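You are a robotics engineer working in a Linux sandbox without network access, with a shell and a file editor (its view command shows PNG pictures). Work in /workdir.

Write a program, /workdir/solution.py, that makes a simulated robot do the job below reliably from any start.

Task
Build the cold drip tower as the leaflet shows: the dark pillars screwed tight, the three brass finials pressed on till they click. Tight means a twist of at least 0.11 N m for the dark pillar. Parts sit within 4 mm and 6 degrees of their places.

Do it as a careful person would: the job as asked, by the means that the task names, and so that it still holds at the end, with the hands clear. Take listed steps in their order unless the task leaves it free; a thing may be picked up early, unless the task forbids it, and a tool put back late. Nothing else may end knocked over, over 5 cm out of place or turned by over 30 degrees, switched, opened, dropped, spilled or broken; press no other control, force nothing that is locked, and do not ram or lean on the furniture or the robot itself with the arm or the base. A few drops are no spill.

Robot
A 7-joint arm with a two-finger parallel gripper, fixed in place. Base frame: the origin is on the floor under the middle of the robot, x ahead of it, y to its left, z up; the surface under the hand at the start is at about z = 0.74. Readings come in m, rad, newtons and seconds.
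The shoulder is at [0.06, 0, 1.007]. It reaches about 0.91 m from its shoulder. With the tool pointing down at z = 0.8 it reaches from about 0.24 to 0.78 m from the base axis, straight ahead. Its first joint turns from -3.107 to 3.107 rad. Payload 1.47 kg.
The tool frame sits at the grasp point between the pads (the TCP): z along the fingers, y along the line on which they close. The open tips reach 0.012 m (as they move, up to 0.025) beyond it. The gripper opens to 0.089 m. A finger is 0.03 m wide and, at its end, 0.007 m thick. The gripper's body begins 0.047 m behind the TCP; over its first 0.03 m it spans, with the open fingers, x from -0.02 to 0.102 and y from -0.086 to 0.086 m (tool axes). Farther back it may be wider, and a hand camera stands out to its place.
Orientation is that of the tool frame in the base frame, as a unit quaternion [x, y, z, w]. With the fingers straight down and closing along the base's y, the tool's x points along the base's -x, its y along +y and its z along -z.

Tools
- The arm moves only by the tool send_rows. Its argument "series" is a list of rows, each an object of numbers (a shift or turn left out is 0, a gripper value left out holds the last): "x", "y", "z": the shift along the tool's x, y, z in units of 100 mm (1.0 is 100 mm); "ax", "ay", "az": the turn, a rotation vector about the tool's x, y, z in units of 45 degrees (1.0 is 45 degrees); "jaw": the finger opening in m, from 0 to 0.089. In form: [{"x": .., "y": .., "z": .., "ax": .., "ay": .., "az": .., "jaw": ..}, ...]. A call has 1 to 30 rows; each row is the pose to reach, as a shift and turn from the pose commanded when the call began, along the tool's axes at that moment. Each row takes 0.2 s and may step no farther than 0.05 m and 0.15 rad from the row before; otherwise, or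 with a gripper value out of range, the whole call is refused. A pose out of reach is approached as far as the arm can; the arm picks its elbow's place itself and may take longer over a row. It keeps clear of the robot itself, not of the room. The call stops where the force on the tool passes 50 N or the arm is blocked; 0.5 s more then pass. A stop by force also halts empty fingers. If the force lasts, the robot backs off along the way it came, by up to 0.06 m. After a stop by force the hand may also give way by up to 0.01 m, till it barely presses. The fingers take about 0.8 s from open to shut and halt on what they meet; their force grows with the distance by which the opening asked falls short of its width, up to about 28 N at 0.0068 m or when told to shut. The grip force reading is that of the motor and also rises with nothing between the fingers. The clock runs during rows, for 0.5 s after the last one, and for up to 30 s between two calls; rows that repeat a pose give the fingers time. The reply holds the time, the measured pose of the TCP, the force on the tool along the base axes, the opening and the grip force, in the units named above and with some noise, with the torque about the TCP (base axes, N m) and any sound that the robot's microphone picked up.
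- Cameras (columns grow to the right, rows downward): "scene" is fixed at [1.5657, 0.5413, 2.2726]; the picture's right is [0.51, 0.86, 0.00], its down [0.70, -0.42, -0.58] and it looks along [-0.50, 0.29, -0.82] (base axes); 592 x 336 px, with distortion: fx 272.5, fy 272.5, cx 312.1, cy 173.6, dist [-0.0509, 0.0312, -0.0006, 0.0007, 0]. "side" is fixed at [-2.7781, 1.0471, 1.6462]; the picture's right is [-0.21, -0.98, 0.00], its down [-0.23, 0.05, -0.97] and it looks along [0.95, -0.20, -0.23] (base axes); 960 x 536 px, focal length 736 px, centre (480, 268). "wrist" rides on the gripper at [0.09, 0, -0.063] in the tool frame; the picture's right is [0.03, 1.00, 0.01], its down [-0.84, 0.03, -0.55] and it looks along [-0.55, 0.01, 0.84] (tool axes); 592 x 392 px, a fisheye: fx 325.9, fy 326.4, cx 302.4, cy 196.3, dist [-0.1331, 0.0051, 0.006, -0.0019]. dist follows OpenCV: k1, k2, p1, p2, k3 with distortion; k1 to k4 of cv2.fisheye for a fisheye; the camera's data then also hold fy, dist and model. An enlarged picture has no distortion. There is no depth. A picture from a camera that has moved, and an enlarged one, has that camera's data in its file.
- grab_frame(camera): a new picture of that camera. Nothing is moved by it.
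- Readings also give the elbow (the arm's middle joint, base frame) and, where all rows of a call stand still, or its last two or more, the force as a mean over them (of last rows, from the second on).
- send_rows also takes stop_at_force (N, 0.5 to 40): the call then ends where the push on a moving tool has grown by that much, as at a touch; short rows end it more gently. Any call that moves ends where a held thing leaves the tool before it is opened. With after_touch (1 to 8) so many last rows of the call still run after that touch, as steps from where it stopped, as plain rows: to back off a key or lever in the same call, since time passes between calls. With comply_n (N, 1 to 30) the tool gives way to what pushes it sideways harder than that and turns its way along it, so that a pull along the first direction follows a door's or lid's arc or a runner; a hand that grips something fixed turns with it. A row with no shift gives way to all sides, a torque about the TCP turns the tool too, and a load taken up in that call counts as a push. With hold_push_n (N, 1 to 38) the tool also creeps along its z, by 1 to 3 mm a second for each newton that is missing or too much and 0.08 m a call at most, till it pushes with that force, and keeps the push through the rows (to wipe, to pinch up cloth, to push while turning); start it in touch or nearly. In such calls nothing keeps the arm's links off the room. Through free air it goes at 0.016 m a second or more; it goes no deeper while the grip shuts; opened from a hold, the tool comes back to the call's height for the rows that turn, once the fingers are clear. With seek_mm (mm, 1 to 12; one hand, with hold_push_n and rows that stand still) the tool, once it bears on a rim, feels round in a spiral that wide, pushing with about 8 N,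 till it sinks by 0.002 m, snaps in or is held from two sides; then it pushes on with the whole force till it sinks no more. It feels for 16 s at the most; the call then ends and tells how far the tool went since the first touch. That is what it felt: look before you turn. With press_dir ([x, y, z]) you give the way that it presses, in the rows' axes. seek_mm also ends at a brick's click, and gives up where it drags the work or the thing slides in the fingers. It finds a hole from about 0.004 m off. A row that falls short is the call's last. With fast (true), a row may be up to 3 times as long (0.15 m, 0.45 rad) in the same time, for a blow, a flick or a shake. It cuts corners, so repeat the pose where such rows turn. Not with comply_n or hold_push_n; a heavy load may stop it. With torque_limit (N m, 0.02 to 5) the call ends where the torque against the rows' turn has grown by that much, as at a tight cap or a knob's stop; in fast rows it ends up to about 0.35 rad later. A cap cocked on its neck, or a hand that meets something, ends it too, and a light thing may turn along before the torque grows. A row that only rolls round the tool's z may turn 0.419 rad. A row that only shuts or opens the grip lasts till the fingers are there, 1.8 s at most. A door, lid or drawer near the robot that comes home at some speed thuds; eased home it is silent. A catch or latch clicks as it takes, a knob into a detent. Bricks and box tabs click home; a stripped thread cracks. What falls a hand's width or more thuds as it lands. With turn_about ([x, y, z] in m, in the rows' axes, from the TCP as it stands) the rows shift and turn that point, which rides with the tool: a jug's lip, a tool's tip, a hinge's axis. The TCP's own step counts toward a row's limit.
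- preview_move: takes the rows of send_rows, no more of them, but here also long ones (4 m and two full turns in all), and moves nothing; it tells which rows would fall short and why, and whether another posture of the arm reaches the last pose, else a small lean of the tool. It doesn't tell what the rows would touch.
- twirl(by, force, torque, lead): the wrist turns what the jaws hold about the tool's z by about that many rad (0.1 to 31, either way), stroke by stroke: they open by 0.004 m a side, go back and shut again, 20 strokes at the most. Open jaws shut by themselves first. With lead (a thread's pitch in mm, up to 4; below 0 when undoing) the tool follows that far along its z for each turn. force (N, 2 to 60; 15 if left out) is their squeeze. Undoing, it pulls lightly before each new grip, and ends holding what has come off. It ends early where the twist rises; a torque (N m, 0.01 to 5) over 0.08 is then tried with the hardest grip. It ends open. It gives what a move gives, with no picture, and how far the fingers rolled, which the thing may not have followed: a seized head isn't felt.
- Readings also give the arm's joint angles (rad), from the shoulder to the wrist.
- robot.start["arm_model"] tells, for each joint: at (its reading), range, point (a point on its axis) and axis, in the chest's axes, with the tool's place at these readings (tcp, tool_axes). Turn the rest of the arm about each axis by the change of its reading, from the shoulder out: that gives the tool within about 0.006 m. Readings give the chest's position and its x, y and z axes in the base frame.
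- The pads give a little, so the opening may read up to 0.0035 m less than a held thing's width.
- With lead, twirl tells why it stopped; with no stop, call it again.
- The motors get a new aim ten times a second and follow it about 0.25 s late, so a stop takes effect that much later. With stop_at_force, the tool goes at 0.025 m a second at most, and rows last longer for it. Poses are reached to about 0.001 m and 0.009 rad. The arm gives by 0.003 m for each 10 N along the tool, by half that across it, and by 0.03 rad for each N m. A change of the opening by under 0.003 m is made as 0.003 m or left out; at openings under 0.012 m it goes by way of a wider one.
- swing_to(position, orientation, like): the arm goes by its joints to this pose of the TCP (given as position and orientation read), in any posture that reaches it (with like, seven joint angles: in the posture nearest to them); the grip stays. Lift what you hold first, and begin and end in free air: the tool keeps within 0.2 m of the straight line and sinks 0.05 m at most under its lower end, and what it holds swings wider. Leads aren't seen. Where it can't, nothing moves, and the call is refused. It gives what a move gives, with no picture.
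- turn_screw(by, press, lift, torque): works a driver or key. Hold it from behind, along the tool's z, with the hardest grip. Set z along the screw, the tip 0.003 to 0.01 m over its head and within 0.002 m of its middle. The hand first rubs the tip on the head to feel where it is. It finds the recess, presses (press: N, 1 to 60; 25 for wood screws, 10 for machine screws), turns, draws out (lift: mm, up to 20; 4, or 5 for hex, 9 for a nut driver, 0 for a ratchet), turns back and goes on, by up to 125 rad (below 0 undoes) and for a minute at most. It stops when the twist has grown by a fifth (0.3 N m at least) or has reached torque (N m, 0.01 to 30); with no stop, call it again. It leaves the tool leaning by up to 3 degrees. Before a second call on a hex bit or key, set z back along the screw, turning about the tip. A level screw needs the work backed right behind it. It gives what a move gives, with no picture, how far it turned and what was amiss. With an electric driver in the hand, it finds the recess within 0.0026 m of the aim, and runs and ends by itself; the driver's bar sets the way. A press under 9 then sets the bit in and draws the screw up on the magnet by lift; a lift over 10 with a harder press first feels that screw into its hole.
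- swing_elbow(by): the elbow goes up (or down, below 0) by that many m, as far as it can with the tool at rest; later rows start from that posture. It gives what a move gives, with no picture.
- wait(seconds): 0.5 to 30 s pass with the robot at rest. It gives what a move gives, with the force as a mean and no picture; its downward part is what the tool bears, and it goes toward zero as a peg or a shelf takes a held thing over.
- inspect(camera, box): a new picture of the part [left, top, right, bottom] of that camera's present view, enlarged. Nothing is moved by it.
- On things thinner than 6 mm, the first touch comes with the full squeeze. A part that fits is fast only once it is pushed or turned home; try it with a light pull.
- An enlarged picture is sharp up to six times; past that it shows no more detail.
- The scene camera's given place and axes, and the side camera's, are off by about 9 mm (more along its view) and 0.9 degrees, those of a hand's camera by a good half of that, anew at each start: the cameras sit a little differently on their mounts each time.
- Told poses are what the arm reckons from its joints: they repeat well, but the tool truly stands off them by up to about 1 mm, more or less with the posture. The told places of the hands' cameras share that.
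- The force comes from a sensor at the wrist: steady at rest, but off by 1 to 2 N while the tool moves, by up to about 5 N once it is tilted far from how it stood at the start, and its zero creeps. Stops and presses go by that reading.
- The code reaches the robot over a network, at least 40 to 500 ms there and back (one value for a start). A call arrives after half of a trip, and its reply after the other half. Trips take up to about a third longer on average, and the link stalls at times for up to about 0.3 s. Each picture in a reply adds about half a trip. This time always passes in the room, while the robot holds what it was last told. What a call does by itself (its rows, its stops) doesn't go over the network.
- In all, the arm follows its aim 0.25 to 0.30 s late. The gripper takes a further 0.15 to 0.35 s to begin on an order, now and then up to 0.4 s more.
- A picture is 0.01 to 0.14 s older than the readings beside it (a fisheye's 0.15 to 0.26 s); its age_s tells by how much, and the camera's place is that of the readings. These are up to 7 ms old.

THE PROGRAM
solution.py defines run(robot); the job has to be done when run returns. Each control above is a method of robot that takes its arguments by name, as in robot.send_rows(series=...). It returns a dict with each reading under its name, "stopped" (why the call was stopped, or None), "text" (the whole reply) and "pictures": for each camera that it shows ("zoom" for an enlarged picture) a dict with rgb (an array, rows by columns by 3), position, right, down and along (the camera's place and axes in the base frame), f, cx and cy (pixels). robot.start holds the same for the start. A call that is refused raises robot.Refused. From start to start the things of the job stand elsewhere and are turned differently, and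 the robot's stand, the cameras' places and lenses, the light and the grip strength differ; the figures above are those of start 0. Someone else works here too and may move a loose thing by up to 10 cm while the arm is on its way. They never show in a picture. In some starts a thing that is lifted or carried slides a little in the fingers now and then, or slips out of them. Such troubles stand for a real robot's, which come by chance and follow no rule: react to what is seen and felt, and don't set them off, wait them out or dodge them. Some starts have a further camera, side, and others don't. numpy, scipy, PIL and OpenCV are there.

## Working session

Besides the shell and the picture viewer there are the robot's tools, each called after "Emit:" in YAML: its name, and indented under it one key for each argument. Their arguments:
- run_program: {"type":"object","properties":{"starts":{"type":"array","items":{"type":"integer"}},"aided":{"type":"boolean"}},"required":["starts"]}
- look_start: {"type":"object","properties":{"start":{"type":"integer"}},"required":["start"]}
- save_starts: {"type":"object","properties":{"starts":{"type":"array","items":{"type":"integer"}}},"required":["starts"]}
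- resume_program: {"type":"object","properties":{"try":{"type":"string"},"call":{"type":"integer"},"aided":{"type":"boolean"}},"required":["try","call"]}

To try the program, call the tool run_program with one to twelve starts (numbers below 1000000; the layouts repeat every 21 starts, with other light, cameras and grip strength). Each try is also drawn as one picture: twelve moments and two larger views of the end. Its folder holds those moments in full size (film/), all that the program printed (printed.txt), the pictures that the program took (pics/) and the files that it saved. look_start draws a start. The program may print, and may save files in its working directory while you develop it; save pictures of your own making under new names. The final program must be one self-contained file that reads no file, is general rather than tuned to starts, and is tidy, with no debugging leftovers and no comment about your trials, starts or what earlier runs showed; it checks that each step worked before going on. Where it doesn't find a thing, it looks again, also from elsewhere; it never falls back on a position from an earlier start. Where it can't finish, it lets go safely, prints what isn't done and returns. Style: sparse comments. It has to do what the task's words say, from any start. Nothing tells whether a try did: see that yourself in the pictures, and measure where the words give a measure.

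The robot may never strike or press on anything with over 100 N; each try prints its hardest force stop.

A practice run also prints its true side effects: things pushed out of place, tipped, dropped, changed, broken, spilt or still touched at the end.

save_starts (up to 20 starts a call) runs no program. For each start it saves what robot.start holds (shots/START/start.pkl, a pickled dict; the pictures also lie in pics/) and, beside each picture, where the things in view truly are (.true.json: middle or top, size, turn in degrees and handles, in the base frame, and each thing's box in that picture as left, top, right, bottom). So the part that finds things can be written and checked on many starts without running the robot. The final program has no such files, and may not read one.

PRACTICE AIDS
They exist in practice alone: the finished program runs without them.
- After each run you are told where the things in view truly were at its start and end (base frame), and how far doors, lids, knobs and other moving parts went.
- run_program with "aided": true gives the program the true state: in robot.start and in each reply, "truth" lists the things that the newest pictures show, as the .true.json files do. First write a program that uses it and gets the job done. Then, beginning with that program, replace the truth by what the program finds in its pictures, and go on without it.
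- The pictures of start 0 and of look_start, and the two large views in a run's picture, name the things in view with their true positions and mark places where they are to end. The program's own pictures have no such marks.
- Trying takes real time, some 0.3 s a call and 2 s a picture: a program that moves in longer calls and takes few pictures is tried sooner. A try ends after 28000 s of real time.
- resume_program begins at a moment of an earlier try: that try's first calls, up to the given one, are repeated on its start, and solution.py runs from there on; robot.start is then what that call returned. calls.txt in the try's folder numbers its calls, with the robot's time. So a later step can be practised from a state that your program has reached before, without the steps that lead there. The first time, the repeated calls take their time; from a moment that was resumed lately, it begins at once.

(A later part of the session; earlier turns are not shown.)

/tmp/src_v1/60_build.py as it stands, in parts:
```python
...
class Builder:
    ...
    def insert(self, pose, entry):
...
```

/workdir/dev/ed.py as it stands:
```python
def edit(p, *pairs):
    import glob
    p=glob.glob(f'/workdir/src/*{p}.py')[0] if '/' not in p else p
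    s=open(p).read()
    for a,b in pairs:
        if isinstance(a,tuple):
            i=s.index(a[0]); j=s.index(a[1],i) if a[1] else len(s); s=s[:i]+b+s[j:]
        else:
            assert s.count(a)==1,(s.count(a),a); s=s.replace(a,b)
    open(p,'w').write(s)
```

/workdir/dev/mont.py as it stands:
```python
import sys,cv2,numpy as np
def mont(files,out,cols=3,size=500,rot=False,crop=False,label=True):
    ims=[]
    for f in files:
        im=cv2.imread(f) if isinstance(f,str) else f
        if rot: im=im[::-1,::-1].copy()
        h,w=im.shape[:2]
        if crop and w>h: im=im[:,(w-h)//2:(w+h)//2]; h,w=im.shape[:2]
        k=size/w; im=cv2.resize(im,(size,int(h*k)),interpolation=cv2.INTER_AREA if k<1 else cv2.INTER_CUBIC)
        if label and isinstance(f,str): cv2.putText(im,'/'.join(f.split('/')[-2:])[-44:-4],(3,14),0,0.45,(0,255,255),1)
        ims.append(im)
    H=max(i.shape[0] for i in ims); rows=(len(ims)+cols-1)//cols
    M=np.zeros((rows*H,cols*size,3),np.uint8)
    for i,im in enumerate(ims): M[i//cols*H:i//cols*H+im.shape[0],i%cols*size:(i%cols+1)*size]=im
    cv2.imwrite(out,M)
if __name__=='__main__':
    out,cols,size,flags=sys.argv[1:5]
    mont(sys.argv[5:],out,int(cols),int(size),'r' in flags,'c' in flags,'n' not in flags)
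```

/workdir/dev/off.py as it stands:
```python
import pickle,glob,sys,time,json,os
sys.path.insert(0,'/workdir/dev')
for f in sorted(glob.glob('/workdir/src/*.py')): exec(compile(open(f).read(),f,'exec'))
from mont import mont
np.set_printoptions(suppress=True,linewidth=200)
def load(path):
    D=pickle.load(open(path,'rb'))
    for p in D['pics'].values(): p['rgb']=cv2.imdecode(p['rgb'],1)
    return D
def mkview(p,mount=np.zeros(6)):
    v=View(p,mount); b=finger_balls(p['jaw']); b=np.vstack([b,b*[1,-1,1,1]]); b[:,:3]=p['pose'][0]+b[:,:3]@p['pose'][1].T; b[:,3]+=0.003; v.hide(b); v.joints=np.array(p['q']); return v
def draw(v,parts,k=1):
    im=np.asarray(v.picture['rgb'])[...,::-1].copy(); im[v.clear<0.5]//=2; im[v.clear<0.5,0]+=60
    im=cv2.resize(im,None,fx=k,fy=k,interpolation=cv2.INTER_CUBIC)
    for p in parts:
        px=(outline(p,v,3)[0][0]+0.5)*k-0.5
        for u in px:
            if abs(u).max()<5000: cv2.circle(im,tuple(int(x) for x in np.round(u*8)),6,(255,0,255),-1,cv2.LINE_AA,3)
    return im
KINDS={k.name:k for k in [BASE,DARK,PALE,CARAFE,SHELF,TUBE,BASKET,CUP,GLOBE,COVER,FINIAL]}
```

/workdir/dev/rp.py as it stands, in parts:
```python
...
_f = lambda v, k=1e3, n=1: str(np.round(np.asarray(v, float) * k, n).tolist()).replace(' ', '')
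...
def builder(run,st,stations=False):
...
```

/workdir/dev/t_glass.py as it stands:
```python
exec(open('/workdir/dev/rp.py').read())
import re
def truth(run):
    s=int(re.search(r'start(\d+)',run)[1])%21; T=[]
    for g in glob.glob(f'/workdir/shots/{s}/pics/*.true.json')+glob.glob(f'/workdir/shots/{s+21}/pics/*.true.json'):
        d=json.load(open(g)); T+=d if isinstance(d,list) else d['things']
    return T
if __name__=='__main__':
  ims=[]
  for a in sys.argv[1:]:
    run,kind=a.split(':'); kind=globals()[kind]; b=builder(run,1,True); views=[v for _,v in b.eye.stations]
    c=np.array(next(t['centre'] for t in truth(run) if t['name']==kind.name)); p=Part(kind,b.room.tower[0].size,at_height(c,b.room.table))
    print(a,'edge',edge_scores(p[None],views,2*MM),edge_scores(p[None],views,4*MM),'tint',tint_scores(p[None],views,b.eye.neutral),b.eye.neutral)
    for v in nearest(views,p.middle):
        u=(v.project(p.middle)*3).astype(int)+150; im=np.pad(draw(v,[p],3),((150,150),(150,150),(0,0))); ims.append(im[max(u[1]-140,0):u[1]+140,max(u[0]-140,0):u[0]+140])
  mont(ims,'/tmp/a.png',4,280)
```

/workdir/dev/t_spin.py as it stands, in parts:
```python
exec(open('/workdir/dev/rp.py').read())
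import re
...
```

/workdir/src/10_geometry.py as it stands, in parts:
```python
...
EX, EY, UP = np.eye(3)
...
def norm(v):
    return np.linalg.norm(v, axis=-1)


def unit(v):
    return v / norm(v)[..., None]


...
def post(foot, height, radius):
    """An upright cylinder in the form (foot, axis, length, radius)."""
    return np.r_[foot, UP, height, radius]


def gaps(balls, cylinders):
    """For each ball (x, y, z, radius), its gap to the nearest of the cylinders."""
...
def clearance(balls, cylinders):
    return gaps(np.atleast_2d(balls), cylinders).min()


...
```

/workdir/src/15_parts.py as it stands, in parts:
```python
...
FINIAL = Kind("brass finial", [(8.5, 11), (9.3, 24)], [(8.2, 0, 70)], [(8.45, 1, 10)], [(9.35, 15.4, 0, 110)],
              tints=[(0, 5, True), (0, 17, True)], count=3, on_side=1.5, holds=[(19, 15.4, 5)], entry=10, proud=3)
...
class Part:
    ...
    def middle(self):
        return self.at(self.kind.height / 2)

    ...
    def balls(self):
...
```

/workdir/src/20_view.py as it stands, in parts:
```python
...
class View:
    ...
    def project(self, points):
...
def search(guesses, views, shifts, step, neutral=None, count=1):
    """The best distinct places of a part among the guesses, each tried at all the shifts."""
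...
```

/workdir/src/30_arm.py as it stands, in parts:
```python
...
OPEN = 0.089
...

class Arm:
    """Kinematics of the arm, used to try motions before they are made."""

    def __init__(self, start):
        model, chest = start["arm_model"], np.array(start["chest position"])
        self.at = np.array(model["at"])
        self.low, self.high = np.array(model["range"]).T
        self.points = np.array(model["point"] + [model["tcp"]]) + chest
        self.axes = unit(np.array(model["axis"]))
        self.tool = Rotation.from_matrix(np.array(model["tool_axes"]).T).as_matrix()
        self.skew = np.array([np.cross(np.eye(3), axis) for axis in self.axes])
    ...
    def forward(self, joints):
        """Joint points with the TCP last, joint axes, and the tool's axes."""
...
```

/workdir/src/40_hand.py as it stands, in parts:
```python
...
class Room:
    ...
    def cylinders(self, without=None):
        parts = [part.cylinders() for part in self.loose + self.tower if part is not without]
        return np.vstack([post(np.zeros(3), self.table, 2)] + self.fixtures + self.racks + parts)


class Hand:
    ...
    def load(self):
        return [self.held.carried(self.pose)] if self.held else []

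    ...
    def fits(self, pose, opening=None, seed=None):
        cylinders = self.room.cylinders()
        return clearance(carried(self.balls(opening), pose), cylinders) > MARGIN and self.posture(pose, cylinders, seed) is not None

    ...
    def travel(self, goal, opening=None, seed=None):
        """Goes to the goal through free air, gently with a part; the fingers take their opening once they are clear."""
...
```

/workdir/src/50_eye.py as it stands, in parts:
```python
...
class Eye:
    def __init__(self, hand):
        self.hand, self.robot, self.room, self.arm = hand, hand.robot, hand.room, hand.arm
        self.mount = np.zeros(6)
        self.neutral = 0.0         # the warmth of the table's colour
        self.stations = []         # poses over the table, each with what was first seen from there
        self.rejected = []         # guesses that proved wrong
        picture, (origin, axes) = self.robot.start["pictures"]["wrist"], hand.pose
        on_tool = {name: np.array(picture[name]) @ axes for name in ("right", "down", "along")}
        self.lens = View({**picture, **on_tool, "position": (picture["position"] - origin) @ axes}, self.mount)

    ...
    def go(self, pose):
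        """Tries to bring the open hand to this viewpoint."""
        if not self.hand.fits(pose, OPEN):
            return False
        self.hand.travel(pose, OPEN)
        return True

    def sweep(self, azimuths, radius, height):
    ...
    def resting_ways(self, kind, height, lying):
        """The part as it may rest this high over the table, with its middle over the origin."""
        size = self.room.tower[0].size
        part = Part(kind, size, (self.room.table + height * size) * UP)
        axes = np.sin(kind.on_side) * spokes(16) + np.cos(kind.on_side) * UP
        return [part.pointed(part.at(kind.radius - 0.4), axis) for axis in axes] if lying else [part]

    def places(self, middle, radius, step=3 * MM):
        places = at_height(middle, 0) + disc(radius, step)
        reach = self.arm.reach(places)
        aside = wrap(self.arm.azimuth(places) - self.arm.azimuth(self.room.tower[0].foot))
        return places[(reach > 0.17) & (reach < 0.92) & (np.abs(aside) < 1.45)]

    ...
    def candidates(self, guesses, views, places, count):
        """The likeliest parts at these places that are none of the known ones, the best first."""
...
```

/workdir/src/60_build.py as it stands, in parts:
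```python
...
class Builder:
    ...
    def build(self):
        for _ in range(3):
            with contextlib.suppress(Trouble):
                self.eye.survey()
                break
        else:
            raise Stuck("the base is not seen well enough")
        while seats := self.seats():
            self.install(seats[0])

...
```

```bash
cd /workdir && cat > dev/t_lay.py <<'E'
exec(open('/workdir/dev/t_glass.py').read().split("if __name__")[0])
seen=set()
for f in sorted(glob.glob('/workdir/runs/0[2-9][0-9]_*/log.txt'))[::-1]:
    L=[l for l in open(f) if l.startswith('  stock')]; C=[l for l in open(f) if l.startswith('  cal')]
    if not L: continue
    s=int(re.search(r'start(\d+)',f)[1])
    base=np.array(eval(C[-1].split('base ')[1].split()[0])[:2])
    S=[(x[0],x[1],np.array(eval(x[2]))) for x in eval(L[0][8:])]
    big=np.array([x[2] for x in S if x[0]!='finial']+[base]); az=lambda p: np.arctan2(p[...,1],p[...,0]-60)
    print(f.split('/')[3][4:],s%21,f'base az {az(base):.2f} big az {az(big).min():.2f}..{az(big).max():.2f} dmax {norm(big-base).max():.0f} |',' | '.join(f'{x[1]} az{az(x[2]):.2f} d{norm(x[2]-base):.0f} n{norm(big-x[2]).min():.0f}' for x in S if x[0]=='finial'))
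E
python3 dev/t_lay.py | sort -k2,2n
```

```text
start42 0 base az 0.90 big az 0.08..1.89 dmax 502 | 0.72 az2.04 d688 n190 | 0.63 az1.72 d501 n153 | 0.63 az1.58 d447 n212
start1 1 base az 0.37 big az -0.36..1.42 dmax 556 | 0.63 az1.10 d428 n162 | 0.63 az1.15 d501 n153 | 0.38 az1.15 d435 n130
start2 2 base az 0.15 big az -0.72..1.13 dmax 508 | 0.61 az0.94 d383 n102 | 0.57 az0.82 d433 n135 | 0.52 az0.71 d450 n222
start2 2 base az 0.15 big az -0.72..1.13 dmax 508 | 0.62 az0.94 d382 n102 | 0.58 az0.82 d432 n132 | 0.52 az1.27 d679 n193
start2 2 base az 0.15 big az -0.72..1.13 dmax 508 | 0.62 az0.94 d383 n102 | 0.59 az0.82 d433 n134 | 0.51 az1.27 d682 n197
start2 2 base az 0.15 big az -0.72..1.13 dmax 508 | 0.66 az0.82 d434 n134 | 0.61 az0.94 d383 n102 | 0.55 az0.71 d448 n221
start44 2 base az 0.15 big az -0.72..1.13 dmax 507 | 0.68 az0.94 d383 n102 | 0.68 az0.83 d435 n132 | 0.65 az0.71 d450 n223
start3 3 base az 0.35 big az -0.21..1.49 dmax 551 | 0.62 az1.33 d498 n85 | 0.62 az1.10 d461 n134 | 0.53 az1.28 d466 n87
start4 4 base az -0.53 big az -1.09..0.53 dmax 558 | 0.77 az0.27 d508 n201 | 0.76 az0.49 d478 n64 | 0.75 az0.54 d516 n95
start5 5 base az 0.81 big az 0.02..1.70 dmax 559 | 0.84 az1.55 d404 n107 | 0.84 az1.70 d467 n168 | 0.65 az1.40 d436 n135
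start48 6 base az 0.97 big az 0.13..1.92 dmax 533 | 0.73 az2.05 d710 n186 | 0.63 az1.77 d513 n83 | 0.62 az1.55 d403 n104
start7 7 base az -0.37 big az -0.88..0.60 dmax 547 | 0.72 az0.80 d508 n124 | 0.71 az0.42 d407 n114 | 0.69 az0.73 d545 n89
start8 8 base az 0.58 big az -0.19..1.57 dmax 533 | 0.8 az1.50 d528 n129 | 0.78 az1.34 d432 n120 | 0.77 az1.15 d396 n149
start30 9 base az -0.25 big az -0.88..1.05 dmax 581 | 0.77 az0.84 d474 n103 | 0.75 az0.62 d477 n112 | 0.75 az0.60 d417 n127
start9 9 base az -0.25 big az -0.88..1.05 dmax 577 | 0.71 az0.84 d471 n103 | 0.7 az0.62 d475 n113 | 0.63 az0.59 d412 n125
start9 9 base az -0.25 big az -0.88..1.05 dmax 579 | 0.76 az0.84 d473 n103 | 0.63 az0.62 d475 n113 | 0.59 az0.59 d412 n123
start9 9 base az -0.25 big az -0.88..1.05 dmax 580 | 0.77 az0.84 d471 n101 | 0.69 az0.59 d415 n127 | 0.6 az0.63 d478 n112
start9 9 base az -0.26 big az -0.88..1.05 dmax 579 | 0.65 az0.84 d471 n103 | 0.63 az0.62 d475 n114 | 0.61 az0.59 d415 n125
start10 10 base az 0.06 big az -0.96..1.09 dmax 496 | 0.82 az0.91 d414 n97 | 0.81 az0.73 d473 n149 | 0.81 az0.79 d409 n94
start11 11 base az -0.26 big az -0.96..0.89 dmax 549 | 0.76 az0.74 d586 n165 | 0.71 az0.55 d453 n110 | 0.69 az0.52 d524 n247
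start12 12 base az -0.22 big az -0.97..1.05 dmax 518 | 0.83 az0.99 d567 n119 | 0.82 az0.71 d374 n71 | 0.82 az0.60 d401 n118
start13 13 base az -0.15 big az -1.02..0.82 dmax 461 | 0.77 az0.57 d369 n106 | 0.75 az0.50 d409 n119 | 0.7 az0.66 d403 n98
start14 14 base az -0.26 big az -1.21..0.77 dmax 523 | 0.84 az0.46 d467 n95 | 0.84 az0.57 d428 n123 | 0.82 az-0.11 d182 n169
start14 14 base az -0.26 big az -1.21..0.77 dmax 524 | 0.87 az0.57 d428 n123 | 0.82 az0.46 d468 n95 | 0.81 az-0.11 d181 n168
start14 14 base az -0.26 big az -1.21..0.78 dmax 523 | 0.84 az0.57 d427 n123 | 0.82 az-0.11 d180 n168 | 0.8 az0.46 d467 n95
start15 15 base az 0.05 big az -0.84..1.09 dmax 413 | 0.81 az0.98 d528 n118 | 0.75 az0.77 d494 n168 | 0.75 az1.17 d511 n111
start15 15 base az 0.06 big az -0.84..1.09 dmax 412 | 0.76 az0.98 d528 n117 | 0.72 az1.17 d510 n111 | 0.7 az0.77 d494 n167
start15 15 base az 0.06 big az -0.84..1.09 dmax 412 | 0.77 az0.98 d528 n117 | 0.73 az1.17 d510 n111 | 0.71 az0.77 d494 n167
start15 15 base az 0.06 big az -0.84..1.09 dmax 412 | 0.79 az0.77 d493 n168 | 0.77 az0.98 d528 n118 | 0.68 az1.17 d511 n111
start15 15 base az 0.06 big az -0.84..1.09 dmax 412 | 0.81 az0.98 d528 n118 | 0.77 az0.77 d494 n168 | 0.65 az1.17 d512 n111
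start57 15 base az 0.05 big az -0.84..1.09 dmax 412 | 0.84 az0.98 d528 n118 | 0.82 az0.77 d492 n167 | 0.78 az1.17 d511 n111
start16 16 base az -0.70 big az -1.25..0.59 dmax 446 | 0.74 az0.34 d541 n147 | 0.69 az-0.37 d214 n164 | 0.6 az0.50 d393 n65
start58 16 base az -0.69 big az -1.25..0.60 dmax 446 | 0.8 az0.34 d539 n146 | 0.76 az0.49 d391 n65 | 0.71 az-0.37 d212 n164
start17 17 base az -0.35 big az -1.15..0.63 dmax 520 | 0.76 az0.38 d374 n140 | 0.73 az0.38 d430 n95 | 0.69 az0.44 d442 n81
start18 18 base az -0.44 big az -1.17..0.53 dmax 450 | 0.68 az0.33 d342 n80 | 0.66 az0.89 d628 n236 | 0.64 az0.51 d463 n108
start18 18 base az -0.44 big az -1.17..0.53 dmax 450 | 0.69 az0.34 d343 n78 | 0.67 az0.51 d462 n107 | 0.65 az0.89 d630 n237
start18 18 base az -0.45 big az -1.17..0.53 dmax 448 | 0.64 az0.34 d345 n80 | 0.64 az0.89 d633 n235 | 0.58 az0.51 d465 n108
start19 19 base az -0.16 big az -0.95..1.08 dmax 511 | 0.7 az0.77 d464 n84 | 0.64 az0.95 d501 n97 | 0.63 az0.98 d589 n160
start20 20 base az 0.69 big az -0.15..1.66 dmax 517 | 0.64 az1.81 d701 n188 | 0.61 az1.44 d470 n124 | 0.59 az0.78 d170 n170
start20 20 base az 0.70 big az -0.15..1.66 dmax 515 | 0.58 az1.44 d468 n125 | 0.58 az1.81 d698 n187 | 0.48 az0.78 d171 n171
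```

```bash
cd /workdir && python3 - <<'E'
import cv2,glob,sys
sys.path.insert(0,'dev')
from mont import mont
print(sorted(glob.glob('runs/033_start48/film/*')))
a=cv2.imread('start0/pics/000_side.png'); f=sorted(glob.glob('runs/033_start48/film/*'))
mont([a[60:420,330:750],cv2.imread(f[1]),cv2.imread(f[2])],'/tmp/a.png',3,560)
E
```

```text
['runs/033_start48/film/00_0s.png', 'runs/033_start48/film/01_5s.png', 'runs/033_start48/film/02_5s.png', 'runs/033_start48/film/03_11s.png', 'runs/033_start48/film/04_18s.png', 'runs/033_start48/film/05_18s.png', 'runs/033_start48/film/06_25s.png', 'runs/033_start48/film/07_25s.png', 'runs/033_start48/film/08_31s.png', 'runs/033_start48/film/09_38s.png', 'runs/033_start48/film/10_38s.png', 'runs/033_start48/film/11_40s.png']
```

View /tmp/a.png

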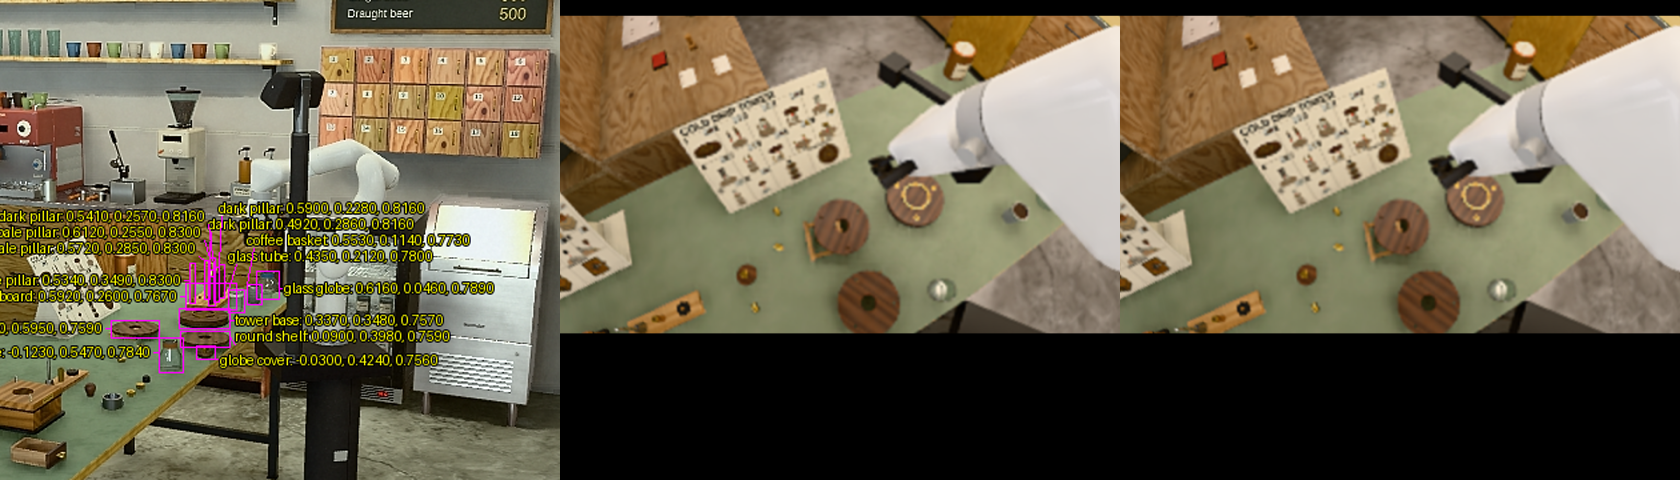

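```bash
cd /workdir && python3 - <<'E'
import cv2,glob,sys,pickle,numpy as np
sys.path.insert(0,'dev')
from mont import mont
ims=[]
for s in range(21):
    st=pickle.load(open(f'shots/{s}/start.pkl','rb'))
    for name in ('side','scene'):
        p=st['pictures'].get(name)
        if not p: continue
        R=np.stack([p['right'],p['down'],p['along']],1); im=np.array(p['rgb'])[...,::-1].copy()
        def pr(P):
            l=(np.array(P)-p['position'])@R; return l[:2]/l[2]*p['f']+[p['cx'],p['cy']]
        c=pr([-0.1,0.15,1.3]); h,w=im.shape[:2]
        if not(20<c[0]<w-20 and 20<c[1]<h-20): continue
        k=3; im=cv2.resize(im,None,fx=k,fy=k,interpolation=cv2.INTER_CUBIC)
        for z in np.arange(0.9,1.8,0.1): cv2.circle(im,tuple((pr([-0.17,0.2,z])*k).astype(int)),3,(255,0,255),-1)
        im=np.pad(im,((400,400),(400,400),(0,0))); u=(c*k).astype(int)+400; r=int(0.45*p['f']/np.linalg.norm(np.array(p['position'])-[0,0,1.3])*k); r=min(r,399)
        im=im[u[1]-r:u[1]+r,u[0]-r:u[0]+r].copy(); im=cv2.resize(im,(400,400)); cv2.putText(im,f"{s} {np.round(p['position'],1)}",(4,20),0,0.6,(0,255,255),2); ims.append(im)
print(len(ims)); mont(ims[:8],'/tmp/a.png',4,400)
E
```

```text
27
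```

View /tmp/a.png

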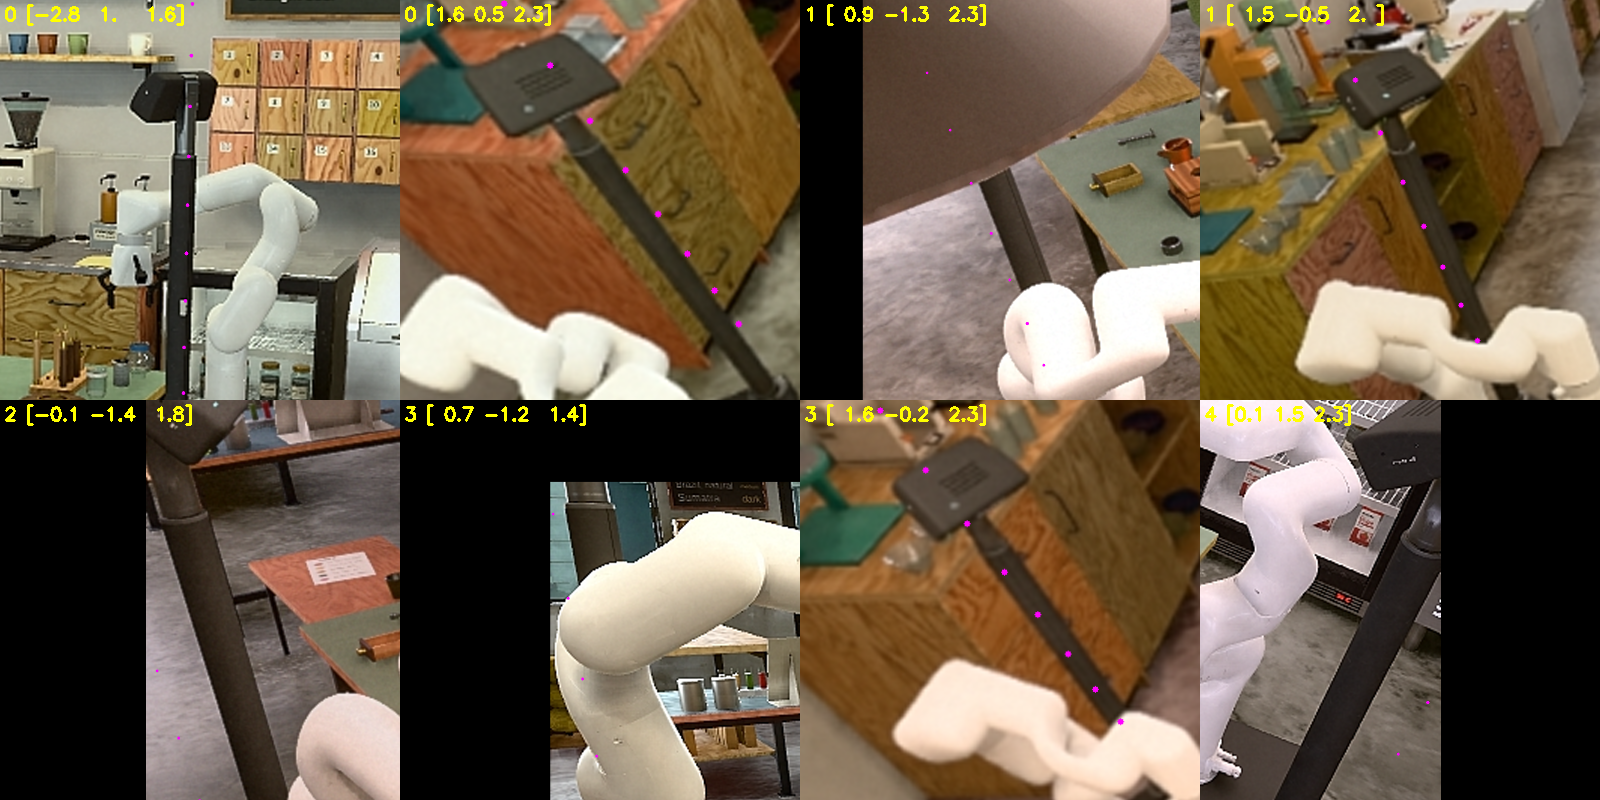

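```bash
cd /workdir && cat > /tmp/m.py <<'E'
exec(open('/workdir/dev/rp.py').read())
ims=[]
for s in range(21):
    st=pickle.load(open(f'shots/{s}/start.pkl','rb'))
    for name in ('side',):
        p=st['pictures'].get(name)
        if not p: continue
        R=np.stack([p['right'],p['down'],p['along']],1); im=np.array(p['rgb'])[...,::-1].copy()
        def pr(P):
            l=(np.array(P)-p['position'])@R; return l[:2]/l[2]*p['f']+[p['cx'],p['cy']]
        c=pr([-0.08,0.19,1.3]); h,w=im.shape[:2]
        if not(20<c[0]<w-20 and 20<c[1]<h-20): continue
        k=2; im=cv2.resize(im,None,fx=k,fy=k,interpolation=cv2.INTER_CUBIC); sd=unit(np.cross(UP,np.array([-0.08,0.19,1.3])-p['position']))
        for z in np.arange(0.9,1.8,0.1):
            for e in(-1,1): cv2.circle(im,tuple((pr([-0.08,0.19,z]+e*0.025*sd)*k).astype(int)),3,(255,0,255),-1)
        im=np.pad(im,((400,400),(400,400),(0,0))); u=(c*k).astype(int)+400; r=int(0.45*p['f']/np.linalg.norm(np.array(p['position'])-[0,0,1.3])*k); r=min(r,399)
        im=im[u[1]-r:u[1]+r,u[0]-r:u[0]+r].copy(); im=cv2.resize(im,(330,330)); cv2.putText(im,f"{s} {np.round(p['position'],1)}",(4,20),0,0.6,(0,255,255),2); ims.append(im)
print(len(ims)); mont(ims[:10],'/tmp/a.png',5,330)
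b=builder('032_start48',1); M=post(np.array([-0.08,0.19,0]),1.6,0.025)[None]
for q in ([1.72, -0.11, 0.08, 1.83, 0.0, 0.93, 0.0],[1.92, -0.11, 0.07, 1.83, 0.01, 0.93, -0.01],[2.1, -0.11, 0.0, 1.83, -0.0, 0.92, 0.0],[1.8,0.8,0.2,1.0,0.2,1.1,2.1],[1.8,0.8,0.8,1.3,-1.1,1.2,1.5],[1.8,0.7,0.0,1.2,0.5,1.1,-1.2],[1.9,1.0,0.9,0.8,-1.1,1.4,-1.8],[1.95,0.8,0.0,1.0,0.2,1.1,2.1]):
    q=np.array(q); P=b.hand.arm.forward(q)[0]
    print(q,(gaps(b.hand.arm.balls(q),M)*1e3).round(),(gaps(np.c_[np.linspace(P[1],P[3],5),np.zeros(5)],M)*1e3).round())
print(b.hand.arm.forward(np.zeros(7))[0].round(3),b.hand.arm.low,b.hand.arm.high)
E
python3 /tmp/m.py
```

```text
16
[ 1.72 -0.11  0.08  1.83  0.    0.93  0.  ] [101. 144. 123.  84.  20.  33.  70. 118.  94. 152. 161. 185.] [211. 206. 201. 196. 191.]
[ 1.92 -0.11  0.07  1.83  0.01  0.93 -0.01] [ 71. 105.  80.  39. -19.  12.  62.  98.  67. 128. 135. 160.] [211. 206. 201. 196. 191.]
[ 2.1  -0.11  0.    1.83 -0.    0.92  0.  ] [ 61.  88.  59.  16. -38.   6.  60.  88.  59. 121. 127. 153.] [211. 206. 201. 196. 191.]
[1.8 0.8 0.2 1.  0.2 1.1 2.1] [301. 319. 278. 224. 158. 109.  51.  95. 299. 371. 375. 387.] [211. 155. 104.  66.  63.]
[ 1.8  0.8  0.8  1.3 -1.1  1.2  1.5] [256. 287. 249. 192. 119.  73.  24.  66. 250. 319. 325. 338.] [211. 154.  99.  51.  34.]
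[ 1.8  0.7  0.   1.2  0.5  1.1 -1.2] [296. 307. 266. 215. 156. 108.  51.  95. 295. 370. 372. 378.] [211. 160. 113.  78.  69.]
[ 1.9  1.   0.9  0.8 -1.1  1.4 -1.8] [294. 316. 275. 218. 148.  98.  42.  75. 291. 361. 366. 380.] [211. 145.  81.  23.  24.]
[1.95 0.8  0.   1.   0.2  1.1  2.1 ] [297. 312. 268. 212. 148.  96.  31.  66. 296. 368. 371. 384.] [211. 152.  96.  49.  37.]
[[ 0.06   0.     1.007]
 [ 0.06   0.     1.007]
 [ 0.06   0.     1.3  ]
 [ 0.112 -0.     1.3  ]
 [ 0.035 -0.     1.643]
 [ 0.035 -0.     1.643]
 [-0.041 -0.     1.74 ]
 [-0.041 -0.     1.889]] [-3.05433 -2.02458 -3.05433 -0.05236 -3.05433 -1.65806 -3.05433] [3.05433 2.05949 3.05433 3.15905 3.05433 3.10669 3.05433]
```

View /tmp/a.png

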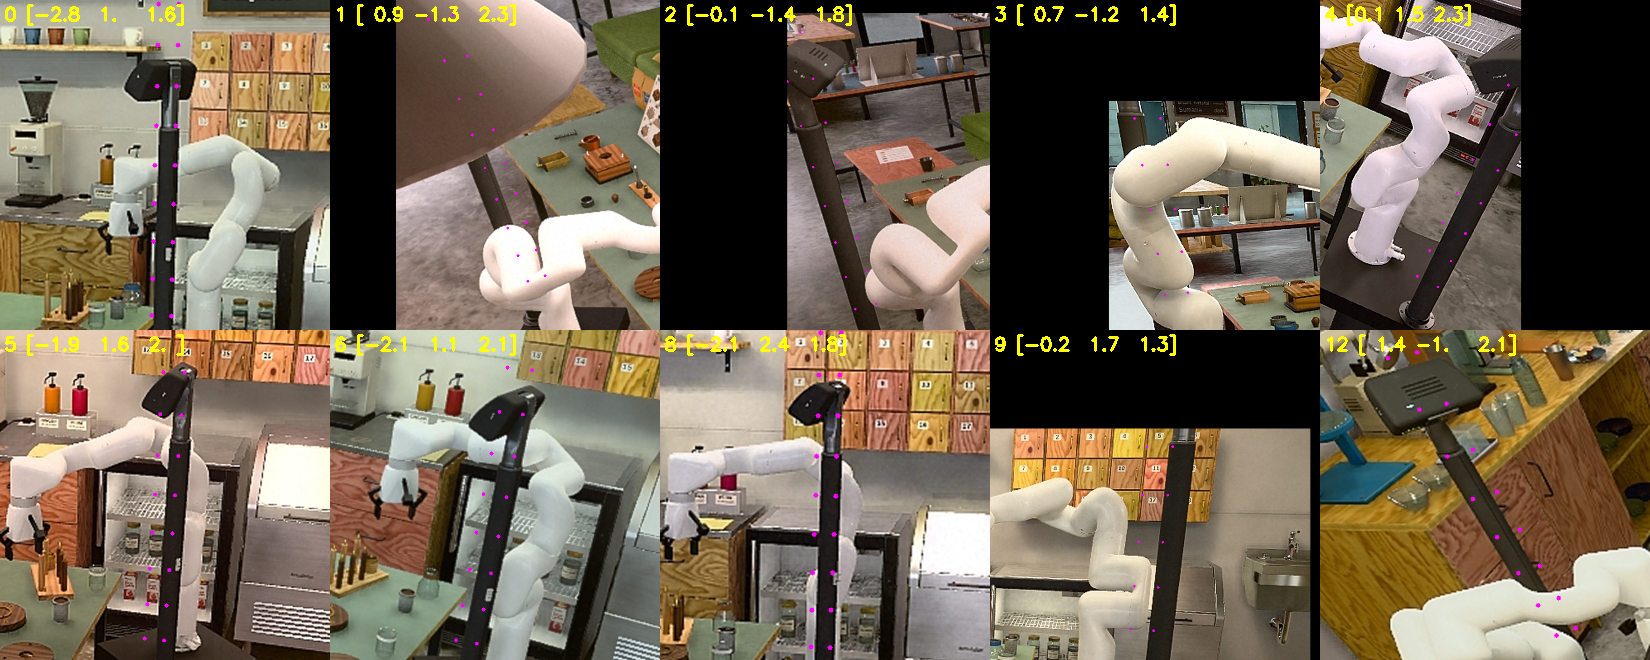

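```bash
cd /workdir && cat > /tmp/m.py <<'E'
exec(open('/workdir/dev/rp.py').read())
import re
b=builder('032_start48',1); A=b.hand.arm; M=post(np.array([-0.115,0.185,0]),1.6,0.025)[None]
for q in ([1.92, -0.11, 0.07, 1.83, 0.01, 0.93, -0.01],[2.1, -0.11, 0.0, 1.83, -0.0, 0.92, 0.0],[2.15, -0.11, 0.0, 1.83, -0.0, 0.92, 0.0],[1.99,0.8,0.0,1.0,0.2,1.1,2.1],[1.92,0.5,0.0,1.4,0.,1.1,0]):
    q=np.array(q); print(q,(gaps(A.balls(q),M)*1e3).round())
for f in sorted(glob.glob('/workdir/runs/0[23]*/log.txt')):
    G=[]
    for l in open(f):
        m=re.search(r' q(\[.*?\])',l)
        if m and l[0]=='#':
            q=np.array(eval(m[1])); g=clearance(A.balls(q),M)
            G.append((g,int(l.split()[0][1:]),m[1],'body' in l))
    if G and (min(G)[0]<0.07 or any(g[3] for g in G)): print(f.split('/')[3],f'{min(G)[0]*1e3:.0f}',min(G)[1:3],[(round(g[0]*1e3),g[2]) for g in G if g[3]][:3])
E
python3 /tmp/m.py
```

```text
[ 1.92 -0.11  0.07  1.83  0.01  0.93 -0.01] [ 77. 121. 105.  71.  16.  41.  85. 128.  70. 127. 137. 161.]
[ 2.1  -0.11  0.    1.83 -0.    0.92  0.  ] [ 58.  98.  80.  46.  -3.  32.  82. 118.  52. 112. 121. 146.]
[ 2.15 -0.11  0.    1.83 -0.    0.92  0.  ] [ 51.  88.  67.  33. -12.  28.  81. 113.  46. 107. 115. 140.]
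[1.99 0.8  0.   1.   0.2  1.1  2.1 ] [291. 310. 268. 213. 146.  96.  37.  82. 288. 360. 364. 376.]
[1.92 0.5  0.   1.4  0.   1.1  0.  ] [242. 270. 235. 181. 109.  66.  25.  83. 237. 309. 314. 322.]
020_start15 5 (33, '[1.0,-0.6,0.7,2.2,0.7,0.9,-0.5]') []
020_start18 14 (32, '[1.0,-0.6,0.7,2.3,0.7,0.8,-0.5]') []
020_start2 6 (32, '[1.2,-0.5,0.6,2.2,0.5,0.8,-0.4]') []
020_start9 13 (32, '[1.4,-0.5,0.4,2.3,0.4,0.7,-0.2]') []
021_start15 5 (32, '[1.0,-0.6,0.7,2.2,0.7,0.9,-0.5]') []
021_start18 14 (32, '[1.0,-0.6,0.7,2.3,0.7,0.8,-0.5]') []
021_start2 6 (32, '[1.2,-0.5,0.6,2.2,0.5,0.8,-0.4]') []
021_start9 13 (32, '[1.4,-0.5,0.4,2.3,0.4,0.7,-0.2]') []
022_start15 28 (19, '[1.9,-0.4,0.0,2.3,0.0,0.7,0.0]') []
023_start15 28 (19, '[1.9,-0.4,0.0,2.3,0.0,0.7,-0.0]') []
024_start2 28 (21, '[1.9,-0.4,0.0,2.3,0.0,0.7,-0.0]') []
024_start30 29 (20, '[1.9,-0.4,0.0,2.2,0.0,0.8,-0.0]') []
024_start9 28 (23, '[1.9,-0.4,0.0,2.3,0.0,0.6,-0.0]') []
025_start3 29 (22, '[1.9,-0.4,0.0,2.2,0.0,0.9,-0.0]') []
025_start9 28 (23, '[1.9,-0.4,0.0,2.3,0.0,0.6,0.0]') []
026_start15 28 (19, '[1.9,-0.4,0.0,2.3,0.0,0.7,-0.0]') []
026_start18 28 (20, '[1.9,-0.4,0.0,2.3,0.0,0.6,-0.0]') []
026_start2 28 (21, '[1.9,-0.4,0.0,2.3,0.0,0.7,-0.0]') []
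026_start4 28 (20, '[1.9,-0.4,0.0,2.3,0.0,0.6,-0.0]') []
028_start10 28 (3, '[1.9,-0.4,0.0,2.3,0.0,0.7,-0.0]') []
028_start11 28 (20, '[1.9,-0.4,0.0,2.3,0.0,0.6,-0.0]') []
028_start12 28 (22, '[1.9,-0.4,0.0,2.3,0.0,0.7,-0.0]') []
028_start14 28 (21, '[1.9,-0.4,0.0,2.3,0.0,0.7,0.0]') []
028_start5 12 (48, '[1.9,-0.1,0.1,2.1,0.0,0.5,0.0]') []
028_start8 28 (3, '[1.9,-0.4,0.0,2.3,0.0,0.6,-0.0]') []
029_start13 28 (20, '[1.9,-0.4,0.0,2.3,0.0,0.6,0.0]') []
029_start14 28 (21, '[1.9,-0.4,0.0,2.3,0.0,0.7,0.0]') []
029_start17 29 (21, '[1.9,-0.4,0.0,2.2,0.0,0.7,-0.0]') []
029_start19 29 (20, '[1.9,-0.4,0.0,2.2,0.0,0.8,-0.0]') []
029_start7 28 (20, '[1.9,-0.4,0.0,2.3,0.0,0.7,-0.0]') []
030_start14 28 (21, '[1.9,-0.4,0.0,2.3,0.0,0.7,0.0]') []
031_start1 28 (22, '[1.9,-0.4,0.0,2.3,0.0,0.6,0.0]') []
031_start16 29 (20, '[1.9,-0.4,0.0,2.2,0.0,0.8,-0.0]') []
031_start20 29 (3, '[1.9,-0.4,0.0,2.2,0.0,0.8,-0.0]') []
032_start20 -3 (3, '[1.9,-0.4,0.1,2.2,0.0,0.8,-0.0]') []
032_start42 -5 (1751, '[3.1,-0.4,-0.7,1.7,-0.4,1.4,0.3]') [(34, '[2.6,-0.3,-0.5,1.7,-0.2,1.4,0.2]'), (34, '[2.6,-0.3,-0.5,1.7,-0.2,1.4,0.2]'), (11, '[2.7,-0.3,-0.5,1.7,-0.2,1.4,0.2]')]
032_start44 29 (3, '[1.9,-0.4,0.0,2.2,0.0,0.8,-0.0]') []
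032_start48 -3 (1, '[1.9,-0.4,0.1,2.2,0.0,0.8,-0.0]') [(16, '[2.9,-0.2,-0.7,2.0,-0.2,0.8,0.1]'), (16, '[2.9,-0.2,-0.7,2.0,-0.2,0.8,0.1]'), (16, '[2.9,-0.2,-0.7,2.0,-0.2,0.8,0.1]')]
032_start57 28 (1, '[1.9,-0.4,0.0,2.3,0.0,0.6,-0.0]') [(111, '[-0.3,-1.2,-0.5,3.1,1.3,0.9,-1.9]')]
032_start58 28 (29, '[1.9,-0.4,0.0,2.3,0.0,0.6,-0.0]') []
```

```bash
cd /workdir && python3 - <<'E'
exec(open('dev/ed.py').read())
edit('arm',('''

class Arm:''','''MAST = [post([-0.115, 0.185, 0], 1.5, 0.025), post([-0.08, 0.185, 1.46], 0.15, 0.1)]   # the robot's own, with its head


class Arm:'''))
edit('hand',("[post(np.zeros(3), self.table, 2)] + self.fixtures","[post(np.zeros(3), self.table, 2)] + MAST + self.fixtures"))
edit('eye',('''        if not self.hand.fits(pose, OPEN):
            return False
        self.hand.travel(pose, OPEN)
        return True
''','''        with contextlib.suppress(Trouble):
            if self.hand.fits(pose, OPEN):
                self.hand.travel(pose, OPEN)
                return True
        return False
'''))
E
sed -n 1,12p src/30_arm.py
cat > dev/t_fin.py <<'E'
exec(open('/workdir/dev/rp.py').read())
ims=[]
for run in sys.argv[1:]:
    b=builder(run,1,True); views=[v for _,v in b.eye.stations]; b.room.loose=[p for p in b.room.loose if p.kind is not FINIAL]; e=b.eye
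    f=e.candidates(e.resting_ways(FINIAL,0,True),views,e.places(b.room.tower[0].foot,0.72),8)
    for p in (f+f[-1:]*8)[:8]:
        v=min(views,key=lambda v:norm(v.project(p.middle)-v.middle)); u=(v.project(p.middle)*4).astype(int)+150; im=np.pad(draw(v,[],4),((150,150),(150,150),(0,0))); im=im[max(u[1]-100,0):u[1]+100,max(u[0]-100,0):u[0]+100].copy()
        cv2.putText(im,f'{run[9:]} {p.score:.2f} {_f(p.middle[:2],1e3,0)}',(2,14),0,0.45,(0,255,255),1); ims.append(im)
mont(ims,'/tmp/a.png',8,200)
E
time python3 dev/t_fin.py 032_start20 032_start42 032_start48 026_start18 026_start2 031_start1
```

```text
# ---------------------------------------------------------------- the arm

OPEN = 0.089
# Balls about the wrist: back along the forearm, along the elbow's axis, along the wrist's, to the tool's, along that; radius.
LINKS = MM * np.array([(0, 0, 0, 0, 0, 52), (0, 0, -65, 0, 0, 50), (60, 0, -75, 0, 0, 42), (115, 0, -55, 0, 0, 42),
                       (160, 0, -5, 0, 0, 50), (215, 0, 0, 0, 0, 50), (280, 0, 0, 0, 0, 58), (290, -70, 0, 0, 0, 65),
                       (0, 0, 15, 0, 0, 52), (0, 0, 15, 76, -10, 52), (0, 0, 0, 76, 0, 52), (0, 0, 0, 76, 50, 50)])
MAST = [post([-0.115, 0.185, 0], 1.5, 0.025), post([-0.08, 0.185, 1.46], 0.15, 0.1)]   # the robot's own, with its head


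class Arm:
    """Kinematics of the arm, used to try motions before they are made."""
real	1m23.665s
user	1m21.794s
sys	0m0.382s
```

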